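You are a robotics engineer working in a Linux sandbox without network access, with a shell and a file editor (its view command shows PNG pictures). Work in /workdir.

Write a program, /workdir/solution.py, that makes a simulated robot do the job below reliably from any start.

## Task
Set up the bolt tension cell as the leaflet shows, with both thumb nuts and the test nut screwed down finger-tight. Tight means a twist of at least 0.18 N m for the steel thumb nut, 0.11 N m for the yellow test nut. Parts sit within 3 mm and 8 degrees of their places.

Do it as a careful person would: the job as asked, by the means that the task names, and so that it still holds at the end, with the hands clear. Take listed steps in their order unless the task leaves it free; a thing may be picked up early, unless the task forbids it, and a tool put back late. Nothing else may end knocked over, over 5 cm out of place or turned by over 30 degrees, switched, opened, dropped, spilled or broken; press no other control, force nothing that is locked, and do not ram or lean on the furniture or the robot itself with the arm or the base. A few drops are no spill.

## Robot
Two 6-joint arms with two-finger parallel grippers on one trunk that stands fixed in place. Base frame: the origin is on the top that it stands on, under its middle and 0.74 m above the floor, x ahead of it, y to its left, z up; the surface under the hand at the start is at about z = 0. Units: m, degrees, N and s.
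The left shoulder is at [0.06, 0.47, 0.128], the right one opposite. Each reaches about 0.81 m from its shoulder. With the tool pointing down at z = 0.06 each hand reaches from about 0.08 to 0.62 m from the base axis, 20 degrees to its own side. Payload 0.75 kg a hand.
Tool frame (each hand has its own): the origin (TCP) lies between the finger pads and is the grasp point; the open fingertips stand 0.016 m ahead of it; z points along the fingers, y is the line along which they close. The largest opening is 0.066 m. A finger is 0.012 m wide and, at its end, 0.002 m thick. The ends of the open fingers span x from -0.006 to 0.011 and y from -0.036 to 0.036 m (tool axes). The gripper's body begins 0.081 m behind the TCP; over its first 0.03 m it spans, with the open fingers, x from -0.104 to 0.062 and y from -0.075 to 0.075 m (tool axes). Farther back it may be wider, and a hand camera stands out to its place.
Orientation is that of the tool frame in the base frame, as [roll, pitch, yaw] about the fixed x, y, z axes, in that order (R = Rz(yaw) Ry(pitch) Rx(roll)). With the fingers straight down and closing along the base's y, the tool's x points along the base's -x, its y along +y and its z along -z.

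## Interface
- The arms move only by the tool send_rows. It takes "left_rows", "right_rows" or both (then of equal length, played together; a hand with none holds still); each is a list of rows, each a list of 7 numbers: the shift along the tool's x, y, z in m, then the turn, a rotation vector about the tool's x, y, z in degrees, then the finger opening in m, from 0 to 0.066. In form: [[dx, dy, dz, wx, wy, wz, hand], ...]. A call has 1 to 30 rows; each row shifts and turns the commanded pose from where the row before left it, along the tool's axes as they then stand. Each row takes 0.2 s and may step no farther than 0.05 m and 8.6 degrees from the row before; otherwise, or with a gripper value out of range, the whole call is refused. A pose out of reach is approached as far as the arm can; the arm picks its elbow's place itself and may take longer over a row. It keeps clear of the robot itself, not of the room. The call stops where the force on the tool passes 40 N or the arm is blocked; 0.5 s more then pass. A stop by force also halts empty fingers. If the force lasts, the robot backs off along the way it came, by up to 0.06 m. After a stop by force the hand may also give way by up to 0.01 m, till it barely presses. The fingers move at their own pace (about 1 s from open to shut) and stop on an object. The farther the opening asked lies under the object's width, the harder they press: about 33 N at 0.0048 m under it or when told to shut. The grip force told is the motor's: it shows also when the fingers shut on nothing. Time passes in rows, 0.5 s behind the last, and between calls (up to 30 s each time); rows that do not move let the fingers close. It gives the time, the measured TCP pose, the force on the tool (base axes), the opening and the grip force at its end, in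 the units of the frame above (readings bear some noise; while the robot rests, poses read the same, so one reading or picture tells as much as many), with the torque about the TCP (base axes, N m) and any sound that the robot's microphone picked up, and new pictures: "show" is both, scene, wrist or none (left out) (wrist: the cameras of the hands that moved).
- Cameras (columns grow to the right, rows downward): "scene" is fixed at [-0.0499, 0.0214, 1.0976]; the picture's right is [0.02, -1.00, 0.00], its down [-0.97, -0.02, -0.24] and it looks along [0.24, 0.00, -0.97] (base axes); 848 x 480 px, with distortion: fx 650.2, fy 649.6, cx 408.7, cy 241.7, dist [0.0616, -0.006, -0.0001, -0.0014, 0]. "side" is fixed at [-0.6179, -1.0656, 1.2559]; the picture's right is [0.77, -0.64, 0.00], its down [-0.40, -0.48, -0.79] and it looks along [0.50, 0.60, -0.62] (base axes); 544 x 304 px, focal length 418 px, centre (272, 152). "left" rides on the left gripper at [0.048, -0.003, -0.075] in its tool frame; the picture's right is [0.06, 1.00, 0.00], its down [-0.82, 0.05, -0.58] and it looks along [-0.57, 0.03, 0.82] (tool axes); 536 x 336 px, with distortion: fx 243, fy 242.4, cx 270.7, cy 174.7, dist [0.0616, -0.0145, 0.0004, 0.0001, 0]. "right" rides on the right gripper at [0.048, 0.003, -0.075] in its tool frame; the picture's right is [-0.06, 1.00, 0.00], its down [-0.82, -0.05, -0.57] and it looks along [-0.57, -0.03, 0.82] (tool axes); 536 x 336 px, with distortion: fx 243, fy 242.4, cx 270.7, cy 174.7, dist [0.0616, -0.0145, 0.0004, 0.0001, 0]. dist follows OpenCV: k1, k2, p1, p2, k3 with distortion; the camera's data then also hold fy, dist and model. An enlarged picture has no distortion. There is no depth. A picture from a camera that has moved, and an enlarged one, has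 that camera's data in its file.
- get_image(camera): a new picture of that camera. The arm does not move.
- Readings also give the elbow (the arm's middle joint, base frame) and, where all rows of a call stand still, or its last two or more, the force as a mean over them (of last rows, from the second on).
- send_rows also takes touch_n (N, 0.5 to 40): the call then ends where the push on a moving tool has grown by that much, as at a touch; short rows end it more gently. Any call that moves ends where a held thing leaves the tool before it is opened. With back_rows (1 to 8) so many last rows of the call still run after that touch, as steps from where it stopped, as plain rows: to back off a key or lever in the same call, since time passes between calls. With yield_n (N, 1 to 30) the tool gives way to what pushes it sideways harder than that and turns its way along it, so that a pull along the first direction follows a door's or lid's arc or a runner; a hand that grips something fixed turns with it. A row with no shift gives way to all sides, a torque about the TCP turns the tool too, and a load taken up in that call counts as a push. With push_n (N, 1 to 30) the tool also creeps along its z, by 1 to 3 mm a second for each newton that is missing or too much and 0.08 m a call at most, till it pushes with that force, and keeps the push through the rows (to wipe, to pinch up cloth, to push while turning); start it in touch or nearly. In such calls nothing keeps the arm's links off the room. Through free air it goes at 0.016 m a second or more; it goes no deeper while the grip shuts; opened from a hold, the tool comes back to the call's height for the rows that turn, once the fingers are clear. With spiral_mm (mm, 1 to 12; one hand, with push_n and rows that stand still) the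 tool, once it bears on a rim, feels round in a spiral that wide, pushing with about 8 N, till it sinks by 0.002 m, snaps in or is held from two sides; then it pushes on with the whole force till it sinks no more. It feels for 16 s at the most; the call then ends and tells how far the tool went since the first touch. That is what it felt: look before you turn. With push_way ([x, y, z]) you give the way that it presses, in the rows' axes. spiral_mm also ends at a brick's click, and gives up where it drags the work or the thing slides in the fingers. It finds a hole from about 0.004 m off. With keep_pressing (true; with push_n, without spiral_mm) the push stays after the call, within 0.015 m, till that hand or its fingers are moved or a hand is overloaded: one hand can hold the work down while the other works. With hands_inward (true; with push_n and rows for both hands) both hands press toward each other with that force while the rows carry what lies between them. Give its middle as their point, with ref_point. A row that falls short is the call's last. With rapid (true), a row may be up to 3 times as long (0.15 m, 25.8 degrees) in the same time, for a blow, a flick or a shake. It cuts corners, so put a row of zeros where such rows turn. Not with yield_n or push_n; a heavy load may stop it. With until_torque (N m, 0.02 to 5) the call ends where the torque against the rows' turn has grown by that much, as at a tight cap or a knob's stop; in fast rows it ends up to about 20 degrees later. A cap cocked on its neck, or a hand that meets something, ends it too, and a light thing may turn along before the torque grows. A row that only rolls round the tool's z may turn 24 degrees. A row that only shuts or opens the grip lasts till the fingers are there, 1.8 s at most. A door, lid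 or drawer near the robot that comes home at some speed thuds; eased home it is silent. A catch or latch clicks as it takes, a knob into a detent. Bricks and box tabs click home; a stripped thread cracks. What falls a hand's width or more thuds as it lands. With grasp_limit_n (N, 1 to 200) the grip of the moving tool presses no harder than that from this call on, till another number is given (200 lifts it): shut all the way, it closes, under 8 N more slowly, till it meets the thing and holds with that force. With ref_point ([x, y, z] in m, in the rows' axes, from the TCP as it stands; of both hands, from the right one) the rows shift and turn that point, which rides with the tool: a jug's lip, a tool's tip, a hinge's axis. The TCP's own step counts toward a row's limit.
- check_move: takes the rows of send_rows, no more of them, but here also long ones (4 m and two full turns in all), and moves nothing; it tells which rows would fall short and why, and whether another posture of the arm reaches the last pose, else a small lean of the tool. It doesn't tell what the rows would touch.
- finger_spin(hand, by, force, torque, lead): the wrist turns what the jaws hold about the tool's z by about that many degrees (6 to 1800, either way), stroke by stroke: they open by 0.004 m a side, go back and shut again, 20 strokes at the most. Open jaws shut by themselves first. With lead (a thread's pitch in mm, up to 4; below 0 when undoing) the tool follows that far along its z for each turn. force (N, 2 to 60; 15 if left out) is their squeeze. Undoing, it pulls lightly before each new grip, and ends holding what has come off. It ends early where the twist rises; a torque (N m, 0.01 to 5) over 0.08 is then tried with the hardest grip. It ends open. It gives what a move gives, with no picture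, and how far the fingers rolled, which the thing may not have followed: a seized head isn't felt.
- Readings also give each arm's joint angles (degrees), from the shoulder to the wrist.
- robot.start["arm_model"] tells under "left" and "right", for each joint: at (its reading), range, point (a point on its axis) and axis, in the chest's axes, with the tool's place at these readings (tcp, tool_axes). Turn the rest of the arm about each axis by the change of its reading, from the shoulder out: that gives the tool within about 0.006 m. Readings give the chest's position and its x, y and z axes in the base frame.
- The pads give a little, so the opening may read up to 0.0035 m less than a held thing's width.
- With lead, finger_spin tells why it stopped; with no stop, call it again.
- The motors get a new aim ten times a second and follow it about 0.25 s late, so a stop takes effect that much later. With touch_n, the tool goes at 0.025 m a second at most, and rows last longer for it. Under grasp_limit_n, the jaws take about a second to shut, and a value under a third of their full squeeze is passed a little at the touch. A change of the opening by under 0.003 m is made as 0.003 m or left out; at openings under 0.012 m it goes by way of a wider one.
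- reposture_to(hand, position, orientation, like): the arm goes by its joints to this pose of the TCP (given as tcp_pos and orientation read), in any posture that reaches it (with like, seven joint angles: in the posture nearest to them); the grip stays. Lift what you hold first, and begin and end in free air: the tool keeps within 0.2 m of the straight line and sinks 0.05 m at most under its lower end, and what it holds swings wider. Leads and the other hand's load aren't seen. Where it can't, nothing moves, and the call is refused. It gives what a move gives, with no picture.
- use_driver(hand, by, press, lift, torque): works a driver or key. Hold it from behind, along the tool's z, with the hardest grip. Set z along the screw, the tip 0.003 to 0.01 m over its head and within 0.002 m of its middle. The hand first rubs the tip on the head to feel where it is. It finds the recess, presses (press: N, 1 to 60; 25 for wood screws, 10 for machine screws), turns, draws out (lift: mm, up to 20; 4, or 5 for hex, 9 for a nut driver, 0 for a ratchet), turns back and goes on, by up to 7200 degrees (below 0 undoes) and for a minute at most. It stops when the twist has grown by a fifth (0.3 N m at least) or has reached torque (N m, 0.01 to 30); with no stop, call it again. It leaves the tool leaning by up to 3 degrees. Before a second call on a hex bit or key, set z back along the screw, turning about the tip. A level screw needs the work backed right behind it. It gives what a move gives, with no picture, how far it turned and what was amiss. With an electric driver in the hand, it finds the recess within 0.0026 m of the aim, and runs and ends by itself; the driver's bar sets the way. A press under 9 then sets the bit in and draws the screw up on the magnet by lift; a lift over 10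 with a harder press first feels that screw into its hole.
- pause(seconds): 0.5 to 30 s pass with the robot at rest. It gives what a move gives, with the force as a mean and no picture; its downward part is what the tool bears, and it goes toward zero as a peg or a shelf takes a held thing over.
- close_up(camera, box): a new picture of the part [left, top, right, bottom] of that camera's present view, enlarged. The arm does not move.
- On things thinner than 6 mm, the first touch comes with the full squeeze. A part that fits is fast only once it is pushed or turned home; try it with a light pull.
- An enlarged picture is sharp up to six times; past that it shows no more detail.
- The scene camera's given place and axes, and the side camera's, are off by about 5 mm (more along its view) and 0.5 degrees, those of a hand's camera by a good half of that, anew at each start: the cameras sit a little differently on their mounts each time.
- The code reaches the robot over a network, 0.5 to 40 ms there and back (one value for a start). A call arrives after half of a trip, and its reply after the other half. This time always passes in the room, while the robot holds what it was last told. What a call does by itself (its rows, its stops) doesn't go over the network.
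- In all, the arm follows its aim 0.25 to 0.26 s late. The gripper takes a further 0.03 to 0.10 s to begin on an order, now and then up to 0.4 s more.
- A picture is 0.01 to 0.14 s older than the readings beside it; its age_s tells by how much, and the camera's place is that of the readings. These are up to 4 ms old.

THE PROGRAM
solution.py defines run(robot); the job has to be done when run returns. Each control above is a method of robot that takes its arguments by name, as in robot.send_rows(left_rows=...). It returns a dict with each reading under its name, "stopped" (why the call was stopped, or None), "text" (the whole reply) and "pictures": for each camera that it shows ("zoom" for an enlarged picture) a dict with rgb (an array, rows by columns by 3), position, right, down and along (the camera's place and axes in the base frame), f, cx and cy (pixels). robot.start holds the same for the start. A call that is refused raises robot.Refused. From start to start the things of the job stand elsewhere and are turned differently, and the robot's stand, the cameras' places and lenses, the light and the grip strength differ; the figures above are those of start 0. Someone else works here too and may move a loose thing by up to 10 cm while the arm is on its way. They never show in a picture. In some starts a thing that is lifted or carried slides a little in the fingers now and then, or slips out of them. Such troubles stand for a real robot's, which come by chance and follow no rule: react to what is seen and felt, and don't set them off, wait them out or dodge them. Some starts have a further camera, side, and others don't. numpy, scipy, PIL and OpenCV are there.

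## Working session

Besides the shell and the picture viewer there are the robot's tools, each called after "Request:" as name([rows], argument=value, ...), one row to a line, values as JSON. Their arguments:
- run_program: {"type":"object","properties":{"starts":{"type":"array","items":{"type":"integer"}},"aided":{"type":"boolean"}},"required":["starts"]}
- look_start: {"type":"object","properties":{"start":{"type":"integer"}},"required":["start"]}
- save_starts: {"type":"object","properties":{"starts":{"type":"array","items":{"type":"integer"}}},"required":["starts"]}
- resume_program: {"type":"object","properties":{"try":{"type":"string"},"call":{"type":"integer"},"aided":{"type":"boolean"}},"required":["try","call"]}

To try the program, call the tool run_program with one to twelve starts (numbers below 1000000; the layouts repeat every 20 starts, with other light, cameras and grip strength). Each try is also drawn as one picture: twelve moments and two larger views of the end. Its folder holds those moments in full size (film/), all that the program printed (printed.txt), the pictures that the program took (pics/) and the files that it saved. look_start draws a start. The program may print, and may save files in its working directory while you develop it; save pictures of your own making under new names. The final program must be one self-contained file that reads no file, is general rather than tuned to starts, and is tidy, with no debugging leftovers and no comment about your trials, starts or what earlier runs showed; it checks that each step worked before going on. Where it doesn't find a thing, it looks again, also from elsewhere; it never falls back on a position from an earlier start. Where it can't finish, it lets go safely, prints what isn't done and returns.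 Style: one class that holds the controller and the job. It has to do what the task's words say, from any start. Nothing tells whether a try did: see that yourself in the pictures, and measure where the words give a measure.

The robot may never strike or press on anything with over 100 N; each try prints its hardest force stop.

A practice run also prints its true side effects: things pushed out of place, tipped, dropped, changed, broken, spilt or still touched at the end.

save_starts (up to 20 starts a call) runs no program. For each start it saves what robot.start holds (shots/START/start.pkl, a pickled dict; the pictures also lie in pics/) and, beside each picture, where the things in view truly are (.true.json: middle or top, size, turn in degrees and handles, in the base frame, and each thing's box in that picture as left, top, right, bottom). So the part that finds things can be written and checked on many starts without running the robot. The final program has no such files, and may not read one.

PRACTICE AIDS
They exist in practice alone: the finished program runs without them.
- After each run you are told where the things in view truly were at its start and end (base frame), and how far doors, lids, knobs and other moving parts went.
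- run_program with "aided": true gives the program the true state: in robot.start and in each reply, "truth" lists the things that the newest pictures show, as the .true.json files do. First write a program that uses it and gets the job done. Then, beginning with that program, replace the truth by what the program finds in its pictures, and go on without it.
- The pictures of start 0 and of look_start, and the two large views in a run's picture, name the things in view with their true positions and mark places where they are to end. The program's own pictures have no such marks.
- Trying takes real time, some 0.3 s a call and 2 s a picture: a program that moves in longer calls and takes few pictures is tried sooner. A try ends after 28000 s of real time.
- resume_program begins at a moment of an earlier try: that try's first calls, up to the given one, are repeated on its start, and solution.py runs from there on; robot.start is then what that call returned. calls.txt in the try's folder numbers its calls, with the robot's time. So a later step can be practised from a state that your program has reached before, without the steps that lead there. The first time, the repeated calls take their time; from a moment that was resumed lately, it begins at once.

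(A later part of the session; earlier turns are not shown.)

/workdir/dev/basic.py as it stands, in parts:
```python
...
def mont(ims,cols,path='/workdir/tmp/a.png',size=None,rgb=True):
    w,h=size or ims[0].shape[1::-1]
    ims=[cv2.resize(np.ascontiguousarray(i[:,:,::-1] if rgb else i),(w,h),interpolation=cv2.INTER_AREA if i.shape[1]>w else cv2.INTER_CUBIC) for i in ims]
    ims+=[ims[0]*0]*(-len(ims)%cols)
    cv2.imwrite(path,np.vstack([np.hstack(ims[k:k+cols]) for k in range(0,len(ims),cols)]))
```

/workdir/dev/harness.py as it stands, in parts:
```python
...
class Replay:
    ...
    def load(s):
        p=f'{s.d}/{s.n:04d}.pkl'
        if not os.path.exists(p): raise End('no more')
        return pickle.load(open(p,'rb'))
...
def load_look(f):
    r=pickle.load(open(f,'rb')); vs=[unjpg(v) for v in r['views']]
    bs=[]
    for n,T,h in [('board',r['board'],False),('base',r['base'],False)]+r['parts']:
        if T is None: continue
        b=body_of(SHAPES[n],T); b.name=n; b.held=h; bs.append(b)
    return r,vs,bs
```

```bash
cd /workdir && sed -n 700,950p src/job.py; cat dev/mk.sh; cat dev/build.py; cat dev/harness.py; cat dev/drop.py
```

```text
        twists = [[size * np.cos(a), size * np.sin(a), 0, 0, 0, size * np.sin(1.5 * a) / 40] for a in angles]
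        self.send(arm, [nudge(np.array(t), middle[:3, 3]) @ middle for t in twists] + [middle])

    def insert(self, arm, step, turned):
        """Takes the held part down to its seat, or a tight one well on its way there."""
        for _ in range(4):
            self.line_up(arm, step, turned)
            self.dip(arm, self.held_pose(arm)[2, 3] - step.entry + 3)
            self.say('  dipped', difference(self.held_pose(arm), self.station(step, step.entry) @ turned) * [1, 1, 1, 57.3, 57.3, 57.3])
            if step.entry - step.seat < 12 or self.work_down(arm, self.station(step, step.entry - 7) @ turned, 3, [12]) < 3:
                if self.work_down(arm, self.seat(step) @ turned, 1.2, [12, 17]) < (7 if step.kind is BUSH else 1.5):
                    return
            self.follow(arm, [self.reachable(arm, self.station(step, step.entry + 8) @ turned @ inverse(arm.grip))], 4)
        raise Trouble(f'the {step.kind.name} does not go home')

    def release(self, arm, rest, guesses=()):
        """Lets go, draws the fingers off and looks how the part stands."""
        part = arm.held
        part.T = part.prior = self.held_pose(arm)
        part.free = spread(1.5, 1.5, 1.5, 2, 2, 3)
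        self.relax(arm)
        arm.held = None
        self.set_fingers(arm, arm.width + 12)
        self.rise(arm, max(35, part.kind.depth + 8))
        self.inspect(arm, part, 70, [rest, *guesses], rest)
        self.say(' released', part.kind.name, difference(inverse(self.base.T) @ part.T, np.eye(4)) * [1, 1, 1, 57.3, 57.3, 57.3])

    def nearest_arm(self, part):
        return min(self.arms.values(), key=lambda arm: self.strain(arm, frame(DOWN[:3, :3], part.T[:3, 3]), 40))

    def push_home(self, bush, step):
        """Pushes a bush that sticks in the plate down with the fingertips, one on each side of the bolt."""
        def on_top(height):
            return frame(level, bush.T[:3, 3] + Z * (BUSH.height / 2 + height)) @ shift(-3.3, 0, -15.6)

        arm = self.nearest_arm(bush)
        level = DOWN[:3, :3] @ turn(-Z * joints_for(arm.side, frame(DOWN[:3, :3], bush.T[:3, 3]))[5])
        arm.opening = 30
        self.travel(arm, self.reachable(arm, on_top(30)))
        self.inspect(arm, bush, 70)
        self.follow(arm, [on_top(3)], 5)
        self.set_fingers(arm, 16)
        self.creep(arm, on_top(2), GRIP_POINT, 0.7, 5, 3)
        self.dip(arm, 3)
        self.note(self.robot.send_rows(**{arm.side + '_rows': self.rows_to(arm, *[arm.command] * 15)}, push_n=24))
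        self.say('  pushed home', difference(self.true_pose(arm), on_top(0)), self.robot.last[arm.side + '_contact_force'], self.robot.last['text'][-300:])
        self.anchor(arm)
        self.set_fingers(arm, 30)
        self.rise(arm, 35)
        self.inspect(arm, bush, 70, self.way_in(step), self.seat(step))

    def put_down(self, arm, tool):
        """Takes the hand to a pose over the board, lowers it till the part or the hand nearly touches, and lets go."""
        part = arm.held
        self.travel(arm, raised(tool, 20))
        self.look(arm, None, self.held_pose(arm)[:3, 3], 80)
        points = np.vstack([hand_points(arm.width + 12), apply(arm.grip, part.kind.hull)])
        tool = raised(tool, 20.7 - self.clearance(apply(raised(tool, 20), points), part))
        self.follow(arm, [raised(tool, 1.5)], 3)
        self.creep(arm, tool, GRIP_POINT, 1.5, 3, 3, 1.5)
        rest = levelled(part.kind, self.held_pose(arm))
        rest[2, 3] = resting_height(part.kind, rest, [self.board])
        self.release(arm, rest)
        self.forget(part)
        self.remember(part)

    def set_aside(self, arm):
        """Puts the held part on a free spot near by, the way up that it is."""
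        part, tool = arm.held, self.true_pose(arm)
        level = frame(turn_onto(self.held_pose(arm)[:3, 2], Z)) if tilt(self.held_pose(arm)) < 20 else np.eye(4)
        tool = frame((level @ tool)[:3, :3], tool[:3, 3])
        for spot in self.free_spots(part, (tool[:3, 3] + SHOULDERS[arm.side]) / 2 + 100 * X):
            goal = frame((tool @ arm.grip)[:3, :3], spot)
            goal[2, 3] = resting_height(part.kind, goal, [self.board]) + 4
            pose = goal @ inverse(arm.grip)
            if np.isfinite(self.strain(arm, pose, 40)) and self.clearance(apply(pose, hand_points(arm.width + 12)), part) > 0:
                return self.put_down(arm, pose)
        raise Trouble(f'there is no room for the {part.kind.name}')

    # -------------------------------------------------------------- screwing

    def twist(self, arm, degrees, pace, press):
        """Rolls the wrist with a light push; returns whether the nut began to bind."""
        self.send(arm, [raised(self.lead(arm, arm.q, np.eye(6)[1]), -press)])
        start = arm.q[5]
        binds = self.play(arm, self.rows_rolling(arm, degrees, pace), until_torque=SEATING_TORQUE)
        self.say('  twisted', round((arm.q[5] - start) / DEG), 'of', round(degrees), binds, round(arm.twist, 2))
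        self.relax(arm)
        return binds

    def wring(self, arm, enough):
        """Turns on in small steps, till the twist is enough or the fingers must have slipped.
        Returns the twist's peak, as a mean of two readings."""
        last = peak = 0.0
        for _ in range(9):
            self.play(arm, self.rows_rolling(arm, 3, 4))
            last, peak = arm.twist, max(peak, (last + arm.twist) / 2)
            self.say('  wrung', round(last, 2), round(peak, 3), self.robot.last[arm.side + '_grip_force'])
            if peak > enough:
                break
        self.relax(arm)
        return peak

    def start_nut(self, arm, step, turned):
        """Sets the held nut on its thread and gives it the first turn."""
        roll = joints_for(arm.side, self.seat(step) @ turned @ inverse(arm.grip))[5] / DEG
        if self.line_up(arm, step, turned @ spin(Z, roll - ROLL_BACK - 5)) > 1.6:
            raise Trouble(f'the {step.kind.name} could not be lined up with its thread')
        if tilt(DOWN @ arm.grip) > 6 or np.hypot(*arm.grip[:2, 3]) > 2:
            raise Trouble(f'the {step.kind.name} sits askew in the fingers')
        self.dip(arm, self.held_pose(arm)[2, 3] - step.entry + 4)
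        nut, grip = arm.held, arm.grip
        nut.T, arm.held = self.held_pose(arm), None
        self.twist(arm, ROLL_ON - arm.q[5] / DEG, 12, 3)
        arm.held, arm.grip = nut, grip

    def nut_grip(self, arm, nut):
        """The pose in which the fingers take the nut by its sides with the wrist rolled well back."""
        level = frame(turn_onto(nut.T[:3, 2], Z) @ nut.T[:3, :3], nut.T[:3, 3])
        poses = np.array([level @ g.T for g in self.grasps(nut, (0,), (0,)) if g.cost == 0])
        return poses[np.argmin((joints_for(arm.side, poses)[:, 5] / DEG - ROLL_BACK + 5) % 360)]

    def tighten(self, nut, step):
        """Turns a nut that is on its thread down stroke by stroke, then wrings it till the twist has passed
        the asked one by SPARE_TORQUE: at once or, where the fingers slip before that, summed over new grips."""
        arm, width = self.nearest_arm(nut), nut.kind.grips[0][1]
        arm.opening = width + 13
        self.travel(arm, self.reachable(arm, raised(self.nut_grip(arm, nut), 22)))
        nut.free = spread(0.7, 0.7, 1.0, 0.7, 0.7, 4)
        self.inspect(arm, nut, 60)
        self.follow(arm, [raised(self.nut_grip(arm, nut), 1)], 4)
        spare = 0
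        for _ in range(18):
            self.inspect(arm, nut, 60)
            left = nut.T[2, 3] - step.seat
            self.say(' nut', difference(nut.T, self.seat(step))[:3])
            self.creep(arm, self.nut_grip(arm, nut), GRIP_POINT, 0.9, 3, 10, 0.6)
            self.grip(arm, width)
            start = arm.q[5]
            stroke = (ROLL_ON - start / DEG, 12) if left > step.lead + 0.4 else (170, 6)
            if spare > 0 or self.twist(arm, *stroke, 3 if nut.T[2, 3] > step.entry - 2.5 else 1):
                spare += max(self.wring(arm, step.tight + SPARE_TORQUE) - step.tight, 0)
            turned = (arm.q[5] - start) / DEG
            nut.T = nut.prior = shift(z=-min(step.lead * turned / 360, max(left, 0))) @ nut.T @ spin(Z, -turned)
            self.set_fingers(arm, width + 13)
            if spare > SPARE_TORQUE - 0.005:
                self.rise(arm, 30)
                self.inspect(arm, nut, 60)
                self.say(' tight', difference(nut.T, self.seat(step))[:3])
                if nut.T[2, 3] > step.seat + 2:
                    raise Trouble(f'the {nut.kind.name} binds above its seat')
                return
            back = joints_for(arm.side, self.reading_for(arm, self.nut_grip(arm, nut)))[5] - arm.q[5]
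            self.play(arm, self.rows_rolling(arm, back / DEG, 23))
        raise Trouble(f'the {nut.kind.name} does not come tight')

    # -------------------------------------------------------------- the steps

    def bring(self, part, step):
        """Fits the part, or moves it to where it can be fitted from."""
        plan = self.plan_fitting(part, step)
        direct = plan is not None and plan.cost < 25
        plan = plan if direct else self.plan_move(part, step)
        arm, part.T = plan.arm, plan.start
        self.say('plan', part.kind.name, 'direct' if direct else 'move', arm.side, round(plan.cost, 2), joints_for(arm.side, part.T @ plan.grasp.T) / DEG, joints_for(arm.side, plan.goal @ plan.grasp.T) / DEG, plan.goal[:3, 3])
        self.pick(arm, part, plan.grasp)
        if direct:
            (self.start_nut if step.lead else self.insert)(arm, step, inverse(self.seat(step)) @ plan.goal)
            rest = levelled(part.kind, self.held_pose(arm))
            rest[2, 3] = step.seat
            self.release(arm, rest, self.way_in(step))
        else:
            self.put_down(arm, plan.goal @ plan.grasp.T)

    def let_go(self, arm):
        """Frees a hand: what it holds goes on the board, and the open fingers come up."""
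        self.anchor(arm)
        if arm.held and arm.width < 3:
            self.lose(arm)
        if arm.held:
            self.set_aside(arm)
        else:
            self.set_fingers(arm, max(arm.opening, arm.width + 12))
            self.rise(arm, 35)

    def recover(self, step):
        for arm in self.arms.values():
            if not arm.parked:
                self.let_go(arm)
                over_cell = np.linalg.norm((self.true_pose(arm) - self.seat(step))[:2, 3]) < 60
                if over_cell and any(k is step.kind for k in self.missing()):
                    self.search_cell(arm, step)
        self.survey()

    def carry_out(self, step):
        trouble, self.setbacks = None, 0
        for _ in range(16):
            try:
                if trouble:
                    self.recover(step)
                trouble = None
                if not self.loose(step.kind):
                    self.sweep(step)
                part = max(self.loose(step.kind), key=lambda p: (self.has_arrived(p, step),
                                                                 step.x * (inverse(self.base.T) @ p.T)[0, 3]))
                if not self.has_arrived(part, step):
                    sticks = part.kind is BUSH and self.has_arrived(part, step, 9)
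                    (self.push_home if sticks else self.bring)(part, step)
                    continue
                if step.lead:
                    self.tighten(part, step)
                part.prior, part.free = part.T, spread(0.5, 0.5, 0.3, 0.5, 0.5, 1)
                part.fitted = step.done = True
                return
            except (Trouble, self.robot.Refused) as error:
                trouble, self.setbacks = error, self.setbacks + 1
                print(f'{step.kind.name}: {error}')
        raise Trouble(f'the {step.kind.name} could not be fitted')

    def get_ready(self):
        for arm in self.arms.values():
            self.anchor(arm)
        self.survey()
        for arm in self.arms.values():
            self.calibrate(arm)

    def finish(self):
        for arm in self.arms.values():
            try:
                if arm.held or arm.opening == 0:
                    self.let_go(arm)
                if not arm.parked:
                    self.park(arm)
            except (Trouble, self.robot.Refused) as error:
                print(error)
        to_do = [step.kind.name for step in self.steps if not step.done]
        print('Not done: ' + ', '.join(to_do) if to_do else 'The cell is built and its three nuts are tight.')

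    def run(self):
        try:
            self.get_ready()
            for step in self.steps:
                self.carry_out(step)
        except (Trouble, self.robot.Refused) as error:
            print(f'Giving up: {error}')
        self.finish()


def run(robot):
    TensionCellJob(robot).run()
#!/bin/bash
# mk.sh module : dev solution.py running a frozen copy of src+dev
d=/workdir/snap/$(date +%m%d_%H%M%S); mkdir -p $d; cp /workdir/src/*.py /workdir/dev/*.py $d
cat > /workdir/solution.py <<F
import sys,os
os.environ['OMP_NUM_THREADS']='1'
sys.path[:0]=['$d']
def run(robot):
    import harness,$1
    $1.main(harness.Logger(robot))
F
"""build.py [out]: concatenates src into one self-contained file without the say lines"""
import sys,re,ast
head=open('/workdir/src/head.txt').read()
out=[head.rstrip('\n')+'\n']
for k,name in enumerate(('core','shapes','robot_model','finder','job')):
    s=open(f'/workdir/src/{name}.py').read()
    s=re.sub(r'^from (core|shapes|robot_model|finder) import \*\n','',s,flags=re.M).lstrip('\n')
    s=s.replace("    def say(self, *words):\n        pass\n\n","")
    s=re.sub(r'^\s*self\.say\(.*\n','',s,flags=re.M)
    out.append(s.rstrip('\n')+'\n')
text=out[0]+'\n'+'\n\n'.join(out[1:])
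ast.parse(text); assert 'self.say' not in text and 'robot.last' not in text
open(sys.argv[1] if len(sys.argv)>1 else '/workdir/solution.py','w').write(text)
print(len(text.splitlines()),'lines, longest',max(map(len,text.splitlines())))
import sys,pickle,os,time,traceback,glob
from dv import *
import job
from job import *
K=np.array([1,1,1,57.3,57.3,57.3])
def slim(r,keep):
    if keep or 'pictures' not in r: return r
    return {**r,'pictures':{}}
class Logger:
    """robot proxy that stores each reply (pictures only if keep)"""
    def __init__(s,robot,keep=False):
        s.r=robot; s.start=robot.start; s.Refused=robot.Refused; s.n=0; os.makedirs('log',exist_ok=True); s.keep=keep
        pickle.dump(('start',{},robot.start),open('log/0000.pkl','wb')); s.last=robot.start
    def __getattr__(s,name):
        def call(**k):
            r=getattr(s.r,name)(**k); s.n+=1
            if 'time' in r: s.last=r
            pickle.dump((name,k,slim(r,s.keep)),open(f'log/{s.n:04d}.pkl','wb'))
            return r
        return call
class End(BaseException): pass
class Replay:
    class Refused(Exception): pass
    def __init__(s,run,stop=10**9,n=0):
        s.d=f'/workdir/runs/{run}/log'; s.n=0; s.start=s.load()[2]; s.stop=stop; s.last=s.start; s.n=n
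    def load(s):
        p=f'{s.d}/{s.n:04d}.pkl'
        if not os.path.exists(p): raise End('no more')
        return pickle.load(open(p,'rb'))
    def __getattr__(s,name):
        def call(**k):
            s.n+=1
            if s.n>s.stop: raise End('stop')
            nm,kk,r=s.load()
            if nm!=name: raise End(f'diverged at {s.n}: {name} vs {nm}')
            if 'time' in r: s.last=r
            return r
        return call
def jpg(v):
    d={k:x for k,x in vars(v).items() if k not in('cache','shadow','rgb')}
    d['jpg']=cv2.imencode('.jpg',v.rgb,[cv2.IMWRITE_JPEG_QUALITY,96])[1]; d['shadow']=None if v.shadow is None else cv2.imencode('.png',v.shadow)[1]
    return d
def unjpg(d):
    d=dict(d)
    if 'jpg' in d:
        d['rgb']=cv2.imdecode(d.pop('jpg'),1); d['shadow']=None if d['shadow'] is None else cv2.imdecode(d['shadow'],0)
    return Record(**d,cache={})
class Dev(TensionCellJob):
    dump=True
    def say(s,*w): print(f'[{s.robot.n}]',*w,flush=True,file=sys.stdout if isinstance(s.robot,Replay) else open('say.txt','a'))
    def store(s,vs,arm=None,subject=None):
        if not s.dump or isinstance(s.robot,Replay): return
        rec=dict(parts=[(p.kind.name,p.T,bool(arm) and p is arm.held) for p in s.parts],base=s.base.T,board=s.board.T,views=[jpg(v) for v in vs])
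        if arm: rec.update(side=arm.side,tool=s.true_pose(arm),mount=arm.mount,reading=arm.reading,held=arm.held and arm.held.kind.name,grip=arm.grip)
        pickle.dump(rec,open(f'log/look_{s.robot.n:04d}.pkl','wb'))
    def look(s,arm,subject=None,focus=None,across=70):
        vs=super().look(arm,subject,focus,across); s.store(vs,arm); return vs
    def fit_held(s,arm,views):
        try: super().fit_held(arm,views)
        except Trouble: s.store(views,arm); raise
    def scene_view(s,focus):
        v=super().scene_view(focus); s.store([v]); return v
    def find_board(s):
        super().find_board(); s.store([s.overview])
    def carry_out(s,step):
        if not step.done: s.checkpoint(step.kind.name); super().carry_out(step)
    def recover(s,step):
        s.say('!! recover',traceback.format_exc()[-200:] if False else '',s.robot.last.get('stopped')); s.checkpoint('recover'); super().recover(step)
    def checkpoint(s,tag):
        if s.overview is not None: s.overview.cache={}
        st={k:v for k,v in vars(s).items() if k!='robot'}
        if not isinstance(s.robot,Replay): pickle.dump(st,open(f'log/state_{s.robot.n:04d}.pkl','wb'))
        s.say('== checkpoint',tag,'t',s.robot.last.get('time'),'cpu %.0f'%time.process_time())
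    def restore(s,path):
        vars(s).update(pickle.load(open(path,'rb')))
        for p in s.parts+s.not_there: p.kind=KINDS[p.kind.name]; p.shape=p.kind.shape
        done=[t.done for t in s.steps]; s.steps=leaflet_steps()
        for t,d in zip(s.steps,done): t.done=d
        s.base.shape=BASE; s.board.shape=BOARD
    def seed(s,truth):
        for b in true_bodies(truth):
            if b.name=='board': s.board=b
            elif b.name=='base': s.base=b
            else: b.kind=KINDS[b.name]; b.match=1; s.remember(b)
        s.leaflet=body_of(LEAFLET,s.board.T@LEAFLET_ON_BOARD); s.furniture+=[s.board,s.base,s.leaflet]
def looks(run):
    for f in sorted(glob.glob(f'/workdir/runs/{run}/log/look_*.pkl')): yield int(f[-8:-4]),f
def load_look(f):
    r=pickle.load(open(f,'rb')); vs=[unjpg(v) for v in r['views']]
    bs=[]
    for n,T,h in [('board',r['board'],False),('base',r['base'],False)]+r['parts']:
        if T is None: continue
        b=body_of(SHAPES[n],T); b.name=n; b.held=h; bs.append(b)
    return r,vs,bs
"""stress test: lets parts fall at random moments of the carry; nuts are started but not tightened"""
from harness import *
class Drop(Dev):
    rate=0.5; per_kind=1
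    def __init__(s,robot):
        super().__init__(robot); s.rng=np.random.default_rng(int(os.getcwd().split('start')[-1])); s.fell={}; s.armed=False
    def travel(s,arm,goal,speed=22):
        for other in s.arms.values():
            if other is not arm and not other.parked: s.park(other)
        s.armed=arm.held is not None and s.fell.get(arm.held.kind.name,0)<s.per_kind and s.rng.random()<s.rate
        super().travel(arm,goal,speed)
    def send(s,arm,commands):
        if not s.armed: return super().send(arm,commands)
        s.armed=False; k=1+int(s.rng.random()*len(commands))
        super().send(arm,commands[:k]); name=arm.held.kind.name; s.fell[name]=s.fell.get(name,0)+1
        s.say('## DROP',name,s.held_pose(arm)[:3,3],k,len(commands))
        s.set_fingers(arm,arm.width+6); s.lose(arm); s.set_fingers(arm,0); s.anchor(arm)
        raise Trouble('dropped on purpose')
    def tighten(s,nut,step): pass
def main(robot):
    j=Drop(robot)
    try: j.run()
    except Exception:
        j.say(traceback.format_exc()); raise
    finally: j.say('END t',robot.last.get('time'),'cpu %.0f'%time.process_time())
```

```bash
cd /workdir && cat py && ./py - <<'E'
import json,glob
for s in (0,1,2,3,7,11):
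    f=glob.glob(f'shots/{s}/pics/*scene*.true.json')[0]
    d=json.load(open(f))
    d=d if isinstance(d,list) else d.get('truth',d.get('things',d))
    print(s)
    for t in d:
        if s==0 or not any(k in t['name'] for k in ('holder','bolt','ring','sleeve','plate','nut','bush','washer')): print('  ',{k:v for k,v in t.items() if k!='box'})
E
cat tmp/t8.py tmp/t9.py; cat dev/dv.py; cat dev/show.py
```

```text
#!/bin/bash
rm -f /workdir/tmp/a.png
cd /workdir; PYTHONPATH=/workdir/dev:/workdir/src:$PYTHONPATH OMP_NUM_THREADS=1 OPENBLAS_NUM_THREADS=1 exec python3 "$@"
0
   {'name': 'bolt head holder', 'centre': [0.168, 0.168, 0.019], 'size': [0.036, 0.028, 0.024], 'yaw': 2.0, 'tilt': 29, 'foot_top_z': [0.0, 0.038]}
   {'name': 'yellow test bolt', 'centre': [0.402, 0.067, 0.046], 'size': [0.018, 0.021, 0.068], 'yaw': 132.0, 'tilt': 0, 'foot_top_z': [0.012, 0.08]}
   {'name': 'load cell ring', 'centre': [0.403, 0.197, 0.023], 'size': [0.043, 0.043, 0.022], 'yaw': -78.0, 'tilt': 0, 'foot_top_z': [0.012, 0.034]}
   {'name': 'cell spacer sleeve', 'centre': [0.307, 0.167, 0.031], 'size': [0.018, 0.018, 0.037], 'yaw': -9.0, 'tilt': 0, 'foot_top_z': [0.012, 0.049]}
   {'name': 'cell spacer sleeve', 'centre': [0.276, -0.348, 0.031], 'size': [0.018, 0.018, 0.037], 'yaw': 38.0, 'tilt': 0, 'foot_top_z': [0.012, 0.049]}
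   {'name': 'bearing plate', 'centre': [0.365, -0.235, 0.025], 'size': [0.14, 0.04, 0.01], 'yaw': -90.0, 'tilt': 0, 'foot_top_z': [0.02, 0.03]}
   {'name': 'brass bolt bush', 'centre': [0.402, 0.353, 0.024], 'size': [0.022, 0.022, 0.024], 'yaw': 101.0, 'tilt': 0, 'foot_top_z': [0.012, 0.036]}
   {'name': 'hardened washer', 'centre': [0.27, -0.185, 0.023], 'size': [0.027, 0.027, 0.004], 'yaw': -90.0, 'tilt': 0, 'foot_top_z': [0.021, 0.025]}
   {'name': 'steel thumb nut', 'centre': [0.244, 0.314, 0.02], 'size': [0.026, 0.026, 0.015], 'yaw': -86.0, 'tilt': 0, 'foot_top_z': [0.012, 0.027]}
   {'name': 'steel thumb nut', 'centre': [0.204, -0.161, 0.02], 'size': [0.026, 0.026, 0.015], 'yaw': -172.0, 'tilt': 0, 'foot_top_z': [0.012, 0.027]}
   {'name': 'yellow test nut', 'centre': [0.402, -0.419, 0.017], 'size': [0.018, 0.021, 0.011], 'yaw': -136.0, 'tilt': 0, 'foot_top_z': [0.012, 0.023]}
   {'name': 'tension cell base', 'centre': [0.31, -0.035, 0.05], 'size': [0.16, 0.09, 0.077], 'yaw': -90.0, 'tilt': 0, 'foot_top_z': [0.012, 0.089]}
   {'name': 'tension cell work board', 'centre': [0.31, -0.035, 0.013], 'size': [0.8, 0.26, 0.026], 'yaw': -90.0, 'tilt': 0, 'foot_top_z': [0.0, 0.026]}
   {'name': 'tension cell leaflet', 'centre': [0.545, -0.035, 0.133], 'size': [0.42, 0.193, 0.265], 'yaw': -90.0, 'tilt': 0, 'foot_top_z': [0.0, 0.265]}
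1
   {'name': 'tension cell base', 'centre': [0.31, -0.035, 0.05], 'size': [0.16, 0.09, 0.077], 'yaw': -90.0, 'tilt': 0, 'foot_top_z': [0.012, 0.089]}
   {'name': 'tension cell work board', 'centre': [0.31, -0.035, 0.013], 'size': [0.8, 0.26, 0.026], 'yaw': -90.0, 'tilt': 0, 'foot_top_z': [0.0, 0.026]}
   {'name': 'tension cell leaflet', 'centre': [0.545, -0.035, 0.133], 'size': [0.42, 0.193, 0.265], 'yaw': -90.0, 'tilt': 0, 'foot_top_z': [0.0, 0.265]}
2
   {'name': 'orange cloth', 'centre': [0.279, -0.432, 0.022], 'corners': [[0.256, -0.34, 0.012], [0.179, -0.427, 0.004], [0.313, -0.523, 0.016], [0.346, -0.405, 0.017]], 'top_z': 0.059, 'own_corners': [[0.346, -0.405, 0.017], [0.326, -0.517, 0.022], [0.333, -0.461, 0.052], [0.242, -0.346, 0.001]], 'lies_open': 0.22}
   {'name': 'tension cell base', 'centre': [0.31, 0.065, 0.05], 'size': [0.16, 0.09, 0.077], 'yaw': -90.0, 'tilt': 0, 'foot_top_z': [0.012, 0.089]}
   {'name': 'tension cell work board', 'centre': [0.31, 0.065, 0.013], 'size': [0.8, 0.26, 0.026], 'yaw': -90.0, 'tilt': 0, 'foot_top_z': [0.0, 0.026]}
   {'name': 'tension cell leaflet', 'centre': [0.545, 0.065, 0.133], 'size': [0.42, 0.193, 0.265], 'yaw': -90.0, 'tilt': 0, 'foot_top_z': [0.0, 0.265]}
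3
   {'name': 'tension cell base', 'centre': [0.31, -0.035, 0.05], 'size': [0.16, 0.09, 0.077], 'yaw': -90.0, 'tilt': 0, 'foot_top_z': [0.012, 0.089]}
   {'name': 'tension cell work board', 'centre': [0.31, -0.035, 0.013], 'size': [0.8, 0.26, 0.026], 'yaw': -90.0, 'tilt': 0, 'foot_top_z': [0.0, 0.026]}
   {'name': 'tension cell leaflet', 'centre': [0.545, -0.035, 0.133], 'size': [0.42, 0.193, 0.265], 'yaw': -90.0, 'tilt': 0, 'foot_top_z': [0.0, 0.265]}
7
   {'name': 'tension cell base', 'centre': [0.31, -0.035, 0.05], 'size': [0.16, 0.09, 0.077], 'yaw': -90.0, 'tilt': 0, 'foot_top_z': [0.012, 0.089]}
   {'name': 'tension cell work board', 'centre': [0.31, -0.035, 0.013], 'size': [0.8, 0.26, 0.026], 'yaw': -90.0, 'tilt': 0, 'foot_top_z': [0.0, 0.026]}
   {'name': 'tension cell leaflet', 'centre': [0.545, -0.035, 0.133], 'size': [0.42, 0.193, 0.265], 'yaw': -90.0, 'tilt': 0, 'foot_top_z': [0.0, 0.265]}
11
   {'name': 'tension cell base', 'centre': [0.31, -0.035, 0.05], 'size': [0.16, 0.09, 0.077], 'yaw': -90.0, 'tilt': 0, 'foot_top_z': [0.012, 0.089]}
   {'name': 'tension cell work board', 'centre': [0.31, -0.035, 0.013], 'size': [0.8, 0.26, 0.026], 'yaw': -90.0, 'tilt': 0, 'foot_top_z': [0.0, 0.026]}
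   {'name': 'tension cell leaflet', 'centre': [0.545, -0.035, 0.133], 'size': [0.42, 0.193, 0.265], 'yaw': -90.0, 'tilt': 0, 'foot_top_z': [0.0, 0.265]}
from harness import *
from finder import *
import sys
run='017_start59'
r=Replay(run); j=Dev(r); j.restore(f'/workdir/runs/{run}/log/state_0510.pkl')
for p in j.parts: print(p.kind.name,p.fitted,p.T[:3,3])
_,(whole,),_=load_look(f'/workdir/runs/{run}/log/look_0517.pkl')
wood = warmth(whole, apply(j.board.T, np.c_[rectangle(700, 200), [BOARD_TOP] * 4])).mean()
import re
pts={int(m[1]):np.array([float(m[2]),float(m[3]),12]) for m in re.finditer(r'\[(\d+)\]\s+blob \[\s*(\S+)\s+([-\d.]+)',open(f'/workdir/runs/{run}/say.txt').read())}
ims=[]
ground=[j.board,j.base]+[p for p in j.parts if p.fitted]
for n in range(520,532):
  if n not in pts: continue
  for lean in (False,True):
    _,(v,),_=load_look(f'/workdir/runs/{run}/log/look_{n:04d}.pkl')
    t0=time.time()
    q=recognise(v,pts[n],[THUMB_NUT],ground,wood,lean)
    print(n,lean,pts[n],q and (round(q.match,2),round(q.score,2),round(tilt(q.T)),q.T[:3,3]),time.time()-t0)
    ims.append(draw(v,[q] if q else [],crop=(project(v,pts[n]),110),k=1))
mont(ims,6)
from harness import *
run='020_start69'
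r=Replay(run); j=Dev(r); st=pickle.load(open(f'/workdir/runs/{run}/log/state_0518.pkl','rb')); j.restore(f'/workdir/runs/{run}/log/state_0518.pkl')
for side,arm in j.arms.items():
    arm.parked=True
j.note(pickle.load(open(f'/workdir/runs/{run}/log/0522.pkl','rb'))[2])
_,(whole,),_=load_look(f'/workdir/runs/{run}/log/look_0523.pkl')
P=blobs(whole,j.board,j.leaflet,None); im=whole.rgb.copy()
for p in P[:150]:
    cv2.circle(im,tuple(project(whole,p).astype(int).tolist()),3,(255,0,0) if j.is_behind_robot(p,whole.T[:3,3]) else (0,255,0),-1)
mont([im],1)
from core import *
from shapes import *
from robot_model import *
import basic as B, pickle
KINDS={k.name:k for k in (HOLDER,BOLT,RING,SLEEVE,PLATE,THUMB_NUT,BUSH,WASHER,TEST_NUT)}
SHAPES={**{k:v.shape for k,v in KINDS.items()},'board':BOARD,'base':BASE}
from basic import mont
np.set_printoptions(precision=2,suppress=True,linewidth=200)
NAMES={'bolt head holder':'holder','yellow test bolt':'bolt','load cell ring':'ring','cell spacer sleeve':'sleeve','bearing plate':'plate','brass bolt bush':'bush','hardened washer':'washer','steel thumb nut':'thumb nut','yellow test nut':'test nut','tension cell base':'base','tension cell work board':'board'}
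def true_bodies(tr):
    out=[]
    for t in tr:
        if t['name'] not in NAMES: continue
        n=NAMES[t['name']]; p=np.array(t['centre'])*1000
        if n in('base','board'): p[2]=0
        elif not t['tilt'] and p[2]>14: p[2]={'bolt':45.75,'sleeve':30.5,'thumb nut':19.5,'test nut':17.4}.get(n,p[2])
        b=body_of(SHAPES[n],frame(turn(Z*t['yaw']*DEG),p)); b.name=n; out.append(b)
    return out
def draw(view,bodies,others=(),k=1,crop=None,col=(0,255,0),spacing=3):
    im=view.rgb; o=np.zeros(2)
    if crop is not None:
        c,r=crop; o=np.rint(np.array(c)-r).astype(int)
        im=cv2.warpAffine(im,np.float32([[1,0,-o[0]],[0,1,-o[1]]]),(int(2*r),int(2*r)))
    im=cv2.resize(im,None,fx=k,fy=k,interpolation=cv2.INTER_CUBIC)
    for b in bodies:
        e=visible_edges(view,b,[*bodies,*others],spacing)
        for p,s in zip(e.pixels,support(e)):
            q=np.rint((p-o+0.5)*k-0.5).astype(int)
            if 0<=q[0]<im.shape[1] and 0<=q[1]<im.shape[0]: im[q[1],q[0]]=col if s>0.3 else (255,0,0)
    return im
from harness import *
import sys
# show.py run n[,n..] [raw] [cols]
run=sys.argv[1]; ims=[]
for tok in sys.argv[2].split(','):
    n,_,k=tok.partition(':')
    r,vs,bs=load_look(f'runs/{run}/log/look_{int(n):04d}.pkl')
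    for v in (vs if not k else [vs[int(k)]]): ims.append(v.rgb if 'raw' in sys.argv else draw(v,bs))
mont(ims,3)
```

```bash
cd /workdir && for s in 81 83 84 87 95; do echo == $s; cat runs/021_start$s/printed.txt | tail -22; ls runs/021_start$s/log | grep state | tr '\n' ' '; echo; done
```

```text
== 81
sleeve: dropped on purpose
plate: dropped on purpose
thumb nut: dropped on purpose
washer: dropped on purpose
test nut: dropped on purpose
test nut: the test nut is not where it was expected
test nut: the test nut cannot be taken where it seems to be
test nut: the test nut cannot be taken where it seems to be
test nut: the test nut is not where it was expected
test nut: the test nut is not where it was expected
test nut: the test nut is not where it was expected
test nut: the test nut is not where it was expected
test nut: the test nut cannot be taken where it seems to be
test nut: the test nut is not where it was expected
test nut: the test nut is not where it was expected
test nut: the test nut cannot be taken where it seems to be
test nut: the test nut is not where it was expected
test nut: the test nut is not where it was expected
test nut: the test nut is not where it was expected
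test nut: the test nut is not where it was expected
Giving up: the test nut could not be fitted
Not done: test nut
state_0070.pkl state_0086.pkl state_0127.pkl state_0161.pkl state_0192.pkl state_0208.pkl state_0252.pkl state_0278.pkl state_0293.pkl state_0331.pkl state_0349.pkl state_0389.pkl state_0425.pkl state_0486.pkl state_0501.pkl state_0538.pkl state_0556.pkl state_0604.pkl state_0691.pkl state_0774.pkl state_0815.pkl state_0905.pkl state_0995.pkl state_1085.pkl state_1172.pkl state_1258.pkl state_1348.pkl state_1435.pkl state_1521.pkl state_1611.pkl state_1701.pkl 
== 83
holder: dropped on purpose
ring: dropped on purpose
sleeve: dropped on purpose
plate: dropped on purpose
thumb nut: dropped on purpose
thumb nut: the thumb nut cannot be taken where it seems to be
thumb nut: the thumb nut cannot be taken where it seems to be
thumb nut: the thumb nut cannot be taken where it seems to be
thumb nut: the thumb nut is not where it was expected
thumb nut: the thumb nut cannot be taken where it seems to be
thumb nut: the thumb nut is not where it was expected
thumb nut: the thumb nut cannot be taken where it seems to be
thumb nut: the thumb nut is not where it was expected
thumb nut: the thumb nut is not where it was expected
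thumb nut: the thumb nut is not where it was expected
thumb nut: the thumb nut cannot be taken where it seems to be
thumb nut: the thumb nut cannot be taken where it seems to be
thumb nut: the thumb nut cannot be taken where it seems to be
thumb nut: the thumb nut is not where it was expected
thumb nut: the thumb nut is not where it was expected
Giving up: the thumb nut could not be fitted
Not done: thumb nut, bush, washer, test nut
state_0065.pkl state_0080.pkl state_0126.pkl state_0155.pkl state_0170.pkl state_0211.pkl state_0226.pkl state_0270.pkl state_0300.pkl state_0315.pkl state_0357.pkl state_0392.pkl state_0410.pkl state_0425.pkl state_0430.pkl state_0435.pkl state_0522.pkl state_0609.pkl state_0695.pkl state_0782.pkl state_0868.pkl state_0959.pkl state_1050.pkl state_1137.pkl state_1220.pkl state_1303.pkl state_1389.pkl 
== 84
holder: the left arm stopped: stopped in row 14 (left hand): the held thing left the tool; the commanded pose is now the measured one
bolt: the right arm stopped: stopped in row 7 (right hand): the held thing left the tool; the commanded pose is now the measured one
ring: dropped on purpose
ring: the ring cannot be taken where it seems to be
ring: the ring cannot be taken where it seems to be
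ring: the ring is not where it was expected
ring: the ring cannot be taken where it seems to be
ring: the ring cannot be taken where it seems to be
ring: the ring cannot be taken where it seems to be
ring: the ring cannot be taken where it seems to be
ring: the ring is not where it was expected
ring: the ring cannot be taken where it seems to be
ring: the ring is not where it was expected
ring: the ring cannot be taken where it seems to be
ring: the ring cannot be taken where it seems to be
ring: the ring is not where it was expected
ring: the ring is not where it was expected
ring: the ring cannot be taken where it seems to be
Giving up: the ring could not be fitted
Not done: ring, sleeve, sleeve, plate, thumb nut, thumb nut, bush, washer, test nut
state_0062.pkl state_0076.pkl state_0123.pkl state_0141.pkl state_0193.pkl state_0217.pkl state_0234.pkl state_0312.pkl state_0394.pkl state_0477.pkl state_0556.pkl state_0635.pkl state_0714.pkl state_0796.pkl state_0879.pkl state_0960.pkl state_1042.pkl state_1120.pkl state_1200.pkl state_1285.pkl 
== 87
ring: the ring is not where it was expected
sleeve: dropped on purpose
bush: dropped on purpose
washer: dropped on purpose
test nut: dropped on purpose
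test nut: the test nut cannot be taken where it seems to be
test nut: the test nut is not where it was expected
test nut: the test nut cannot be taken where it seems to be
test nut: the test nut is not where it was expected
test nut: the test nut is not where it was expected
test nut: the test nut is not where it was expected
test nut: the test nut cannot be taken where it seems to be
test nut: the test nut is not where it was expected
test nut: the test nut is not where it was expected
test nut: the test nut is not where it was expected
test nut: the test nut is not where it was expected
test nut: the test nut cannot be taken where it seems to be
test nut: the test nut cannot be taken where it seems to be
test nut: the test nut is not where it was expected
test nut: the test nut is not where it was expected
Giving up: the test nut could not be fitted
Not done: test nut
state_0073.pkl state_0106.pkl state_0130.pkl state_0146.pkl state_0164.pkl state_0205.pkl state_0220.pkl state_0263.pkl state_0322.pkl state_0351.pkl state_0399.pkl state_0434.pkl state_0450.pkl state_0492.pkl state_0507.pkl state_0543.pkl state_0560.pkl state_0569.pkl state_0655.pkl state_0742.pkl state_0828.pkl state_0918.pkl state_1008.pkl state_1095.pkl state_1181.pkl state_1271.pkl state_1361.pkl state_1451.pkl state_1538.pkl state_1621.pkl state_1707.pkl 
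== 95
sleeve: dropped on purpose
sleeve: the right arm stopped: stopped in row 8 (right hand): the held thing left the tool; the commanded pose is now the measured one
thumb nut: dropped on purpose
bush: dropped on purpose
test nut: dropped on purpose
test nut: the test nut cannot be taken where it seems to be
test nut: the test nut cannot be taken where it seems to be
test nut: the test nut cannot be taken where it seems to be
test nut: the test nut cannot be taken where it seems to be
test nut: the test nut cannot be taken where it seems to be
test nut: the test nut cannot be taken where it seems to be
test nut: the test nut cannot be taken where it seems to be
test nut: the test nut cannot be taken where it seems to be
test nut: the test nut cannot be taken where it seems to be
test nut: the test nut cannot be taken where it seems to be
test nut: the test nut cannot be taken where it seems to be
test nut: the test nut cannot be taken where it seems to be
test nut: the test nut cannot be taken where it seems to be
test nut: the test nut cannot be taken where it seems to be
test nut: the test nut cannot be taken where it seems to be
Giving up: the test nut could not be fitted
Not done: test nut
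state_0065.pkl state_0081.pkl state_0122.pkl state_0140.pkl state_0189.pkl state_0205.pkl state_0246.pkl state_0261.pkl state_0327.pkl state_0338.pkl state_0377.pkl state_0403.pkl state_0421.pkl state_0462.pkl state_0492.pkl state_0508.pkl state_0555.pkl state_0587.pkl state_0603.pkl state_0612.pkl state_0695.pkl state_0778.pkl state_0861.pkl state_0944.pkl state_1027.pkl state_1110.pkl state_1193.pkl state_1276.pkl state_1359.pkl state_1442.pkl state_1525.pkl state_1608.pkl state_1691.pkl 
```

```bash
cd /workdir && for s in 81:604 83:425 84:234 87:569 95:612; do r=${s%:*}; n=${s#*:}; echo == $s; grep -v blob runs/021_start$r/say.txt | awk -v n=$n '{k=substr($1,2,length($1)-2)+0; if (k>=n-22 && k<=n+200) print}' | cut -c1-170 | head -30; done
```

```text
== 81:604
[601]  found test nut [ 293.88 -532.57    9.  ] 90 0.7
[601] plan test nut move right 9.58 [-18.44  22.26 113.08   3.91  84.51   4.28] [ 88.84  19.89 120.09 -80.5   41.65 124.13] [206.27 -38.82  21.4 ]
[604]   look right 0.25 462 [ 0.6   0.62 -0.47  0.48  0.05 -0.07] [0.78 0.61 0.75 0.33 0.26 0.21]
[604]   inspect test nut 0.14 [-3.18 -0.73  1.31 -5.2  -4.55 -0.93]
[604] !! recover  None
[604] == checkpoint recover t 890.3 cpu 172
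[609] board [314.46 -40.93   0.  ] (0.722670741330727, 641)
[691]  found test nut [ 444.18 -107.03   14.92] 30 0.61
[691] !! recover  None
[691] == checkpoint recover t 898.5 cpu 215
[692] board [314.8  -40.58   0.  ] (0.7198698782031367, 641)
[774]  found test nut [ 444.17 -107.08   14.98] 30 0.62
[774] !! recover  None
[774] == checkpoint recover t 898.5 cpu 257
[775] board [314.52 -40.88   0.  ] (0.7176041317275745, 641)
== 83:425
[403]  width 24.7 26
[406]   held 0.71 [-0.41 -0.09  0.51  0.26 -0.44  0.01]
[406]   look right 0.73 178 [-0.03 -0.19  0.19 -0.01  0.01 -0.02] [0.18 0.3  0.23 0.1  0.11 0.1 ]
[407] ## DROP thumb nut [ 292.04 -183.02   94.94] 20 34
[410] !! recover  None
[410] == checkpoint recover t 617.9 cpu 125
[416] board [314.24 -36.12   0.  ] (0.7254869907994542, 869)
[417]    still washer 0.2
[418]    still bush 0.82
[419]    still test nut 0.8
[422]  found thumb nut [ 352.83 -174.47   19.55] 180 0.8
[425]  found washer [ 305.35 -182.09   14.  ] 0 0.94
[425] !! recover  None
[425] == checkpoint recover t 631.0 cpu 155
[426] board [314.04 -36.13   0.  ] (0.723436935697105, 869)
[427]    still bush 0.82
[428]    still test nut 0.79
[429]    still washer 0.94
[430]  found thumb nut [ 352.82 -174.47   19.55] 180 0.8
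[430] !! recover  None
[430] == checkpoint recover t 631.0 cpu 182
[431] board [313.95 -36.25   0.  ] (0.7236222145343757, 869)
[432]    still bush 0.82
[433]    still test nut 0.79
[434]    still washer 0.94
[435]  found thumb nut [ 352.81 -174.45   19.55] 180 0.8
[435] !! recover  None
[435] == checkpoint recover t 631.0 cpu 209
[436] board [314.18 -36.1    0.  ] (0.7232146908566289, 869)
[437]    still bush 0.82
== 84:234
[213]   held 0.86 [-0.98  0.02 -1.16 -0.02  0.36  0.01]
[213]   look left 0.59 766 [ 0.04 -0.31 -0.55 -0.02 -0.01  0.08] [0.17 0.26 0.2  0.03 0.06 0.04]
[214] ## DROP ring [338.29  16.43 139.38] 20 27
[217] !! recover  None
[217] == checkpoint recover t 343.1 cpu 75
[222]   look left 0.75 2285 [-0.1  -0.13  0.07  0.07  0.12 -0.13] [0.08 0.07 0.12 0.03 0.03 0.03]
[222]   in the cell 0.06 [311.88 -37.72  60.39]
[224] board [312.14 -36.35   0.  ] (0.7637052145072273, 689)
[225]    still thumb nut 0.78
[226]    still bush 0.8
[227]    still test nut 0.79
[228]    still sleeve 0.89
[229]    still sleeve 0.9
[230]    still washer 0.92
[231]    still thumb nut 0.75
[232]    still plate 0.88
[234]  found ring [350.73 -22.9   56.  ] 90 0.65
[234] !! recover  None
[234] == checkpoint recover t 355.0 cpu 85
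[235] board [311.92 -36.51   0.  ] (0.7641069495498454, 689)
[236]    still thumb nut 0.78
[237]    still bush 0.8
[238]    still test nut 0.8
[239]    still sleeve 0.88
[240]    still sleeve 0.9
[241]    still washer 0.92
[242]    still thumb nut 0.75
[243]    still plate 0.88
[312]  found ring [350.74 -22.88  56.  ] 90 0.65
[312] !! recover  None
== 87:569
[549]   look right 0.85 721 [-0.01  0.03 -0.16 -0.01  0.24 -0.09] [0.14 0.56 0.17 0.18 0.19 0.1 ]
[549]   inspect test nut 0.85 [ 0.01  0.    0.    0.03 -0.08 -0.01]
[549]    creep [-0.69  0.53  0.21  0.1  -0.08  0.17] 0.87
[550]    creep [-0.08  0.16 -1.43  0.15 -0.08  0.09] 1.02
[551]    creep [ 0.46  0.37  0.2   0.2  -0.28 -0.02] 0.62
[551]  grasp miss [-0.52  0.04 -0.19  0.06  0.34  0.02]
[552]  width 17.1 18
[555]   held 0.82 [-0.47 -0.1   0.85  0.13 -0.4   0.01]
[555]   look right 0.88 91 [ 0.08 -0.13  0.08 -0.04 -0.02  0.  ] [0.18 0.47 0.28 0.17 0.2  0.08]
[557] ## DROP test nut [317.64 -42.47 138.12] 39 43
[560] !! recover  None
[560] == checkpoint recover t 830.0 cpu 154
[565]   look right 0.8 2922 [ 0.05  0.44  0.13  0.06 -0.51  0.03] [0.13 0.18 0.09 0.06 0.05 0.02]
[565]   in the cell 0.27 [310.51 -33.9  104.94]
[568] board [317.58 -35.26   0.  ] (0.7545934135495213, 672)
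[569]  found test nut [ 447.01 -145.9    14.66] 29 0.65
[569] !! recover  None
[569] == checkpoint recover t 846.8 cpu 172
[570] board [317.66 -35.24   0.  ] (0.7535203693913575, 672)
[652]  found test nut [ 295.01 -523.45    9.  ] 90 0.51
[652] plan test nut move right 9.74 [-17.86  21.94 113.67   5.67  84.09   6.18] [ 88.53  20.64 118.73 -80.02  41.56 123.16] [208.31 -33.01  21.4 ]
[655]   look right 0.27 448 [ 1.13  0.54  0.01  0.28 -0.05 -0.11] [0.76 0.59 0.75 0.34 0.26 0.2 ]
[655]   inspect test nut 0.2 [-4.21  2.03  2.31 -2.27 -2.54  0.67]
[655] !! recover  None
[655] == checkpoint recover t 901.0 cpu 207
[660] board [317.56 -35.26   0.  ] (0.7542010435505836, 672)
[742]  found test nut [ 447.01 -145.91   14.67] 29 0.65
[742] !! recover  None
[742] == checkpoint recover t 909.0 cpu 252
[743] board [317.89 -35.32   0.  ] (0.7529173043882398, 672)
== 95:612
[590]   look right 0.78 629 [ 0.51 -0.1  -0.08 -0.08  0.06  0.08] [0.24 0.62 0.24 0.21 0.21 0.07]
[590]   inspect test nut 0.72 [ 0.01 -0.01  0.01  0.02 -0.13 -0.07]
[593]   look right 0.77 765 [ 0.44 -0.01 -0.07 -0.07  0.1  -0.  ] [0.15 0.6  0.17 0.19 0.2  0.07]
[593]   inspect test nut 0.74 [ 0.01 -0.    0.01  0.03 -0.1  -0.04]
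[593]    creep [ 0.16 -0.58 -0.4   0.11 -0.06 -0.34] 0.61
[594]    creep [ 0.6  -0.33 -1.67 -0.13  0.06 -0.06] 1.36
[595]    creep [ 0.18  0.42 -0.22  0.15  0.    0.24] 0.49
[595]  grasp miss [-0.13 -0.41  0.22 -0.15 -0.03 -0.23]
[596]  width 17.1 18
[599]   held 0.67 [-0.52 -0.09  0.63  0.1  -0.34  0.15]
[599]   look right 0.96 100 [-0.03  0.   -0.01 -0.01  0.    0.05] [0.19 0.61 0.3  0.2  0.21 0.08]
[600] ## DROP test nut [317.89 -53.49 133.45] 25 30
[603] !! recover  None
[603] == checkpoint recover t 941.2 cpu 163
[608]   look right 0.78 3090 [-0.4  -0.14 -0.69  0.16 -0.43 -0.15] [0.12 0.19 0.1  0.07 0.04 0.03]
[608]   in the cell 0.31 [307.02 -31.85 105.26]
[611] board [313.65 -33.66   0.  ] (0.747755825685616, 862)
[612]  found test nut [442.73 -70.15  15.44] 30 0.68
[612] !! recover  None
[612] == checkpoint recover t 957.8 cpu 175
[613] board [313.68 -33.68   0.  ] (0.7486130158663936, 862)
[695]  found test nut [442.74 -70.11  15.4 ] 30 0.68
[695] !! recover  None
[695] == checkpoint recover t 957.8 cpu 220
[696] board [313.76 -33.67   0.  ] (0.7485641899251375, 862)
[778]  found test nut [259.3   38.79  29.46] 83 0.49
[778] !! recover  None
[778] == checkpoint recover t 957.8 cpu 256
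[779] board [313.62 -33.66   0.  ] (0.7481168176837188, 862)
```

```bash
cd /workdir && cat > tmp/t11.py <<'E'
from harness import *
ims=[]
for run,n in (('021_start83',422),('021_start84',234),('021_start87',569),('021_start95',612),('021_start81',601)):
    r,vs,bs=load_look(f'runs/{run}/log/look_{n:04d}.pkl'); ims.append(vs[0].rgb)
r,vs,bs=load_look(f'runs/021_start81/log/look_0609.pkl'); ims.append(vs[0].rgb)
mont(ims,2)
E
./py tmp/t11.py
```

```text
(no output)
```

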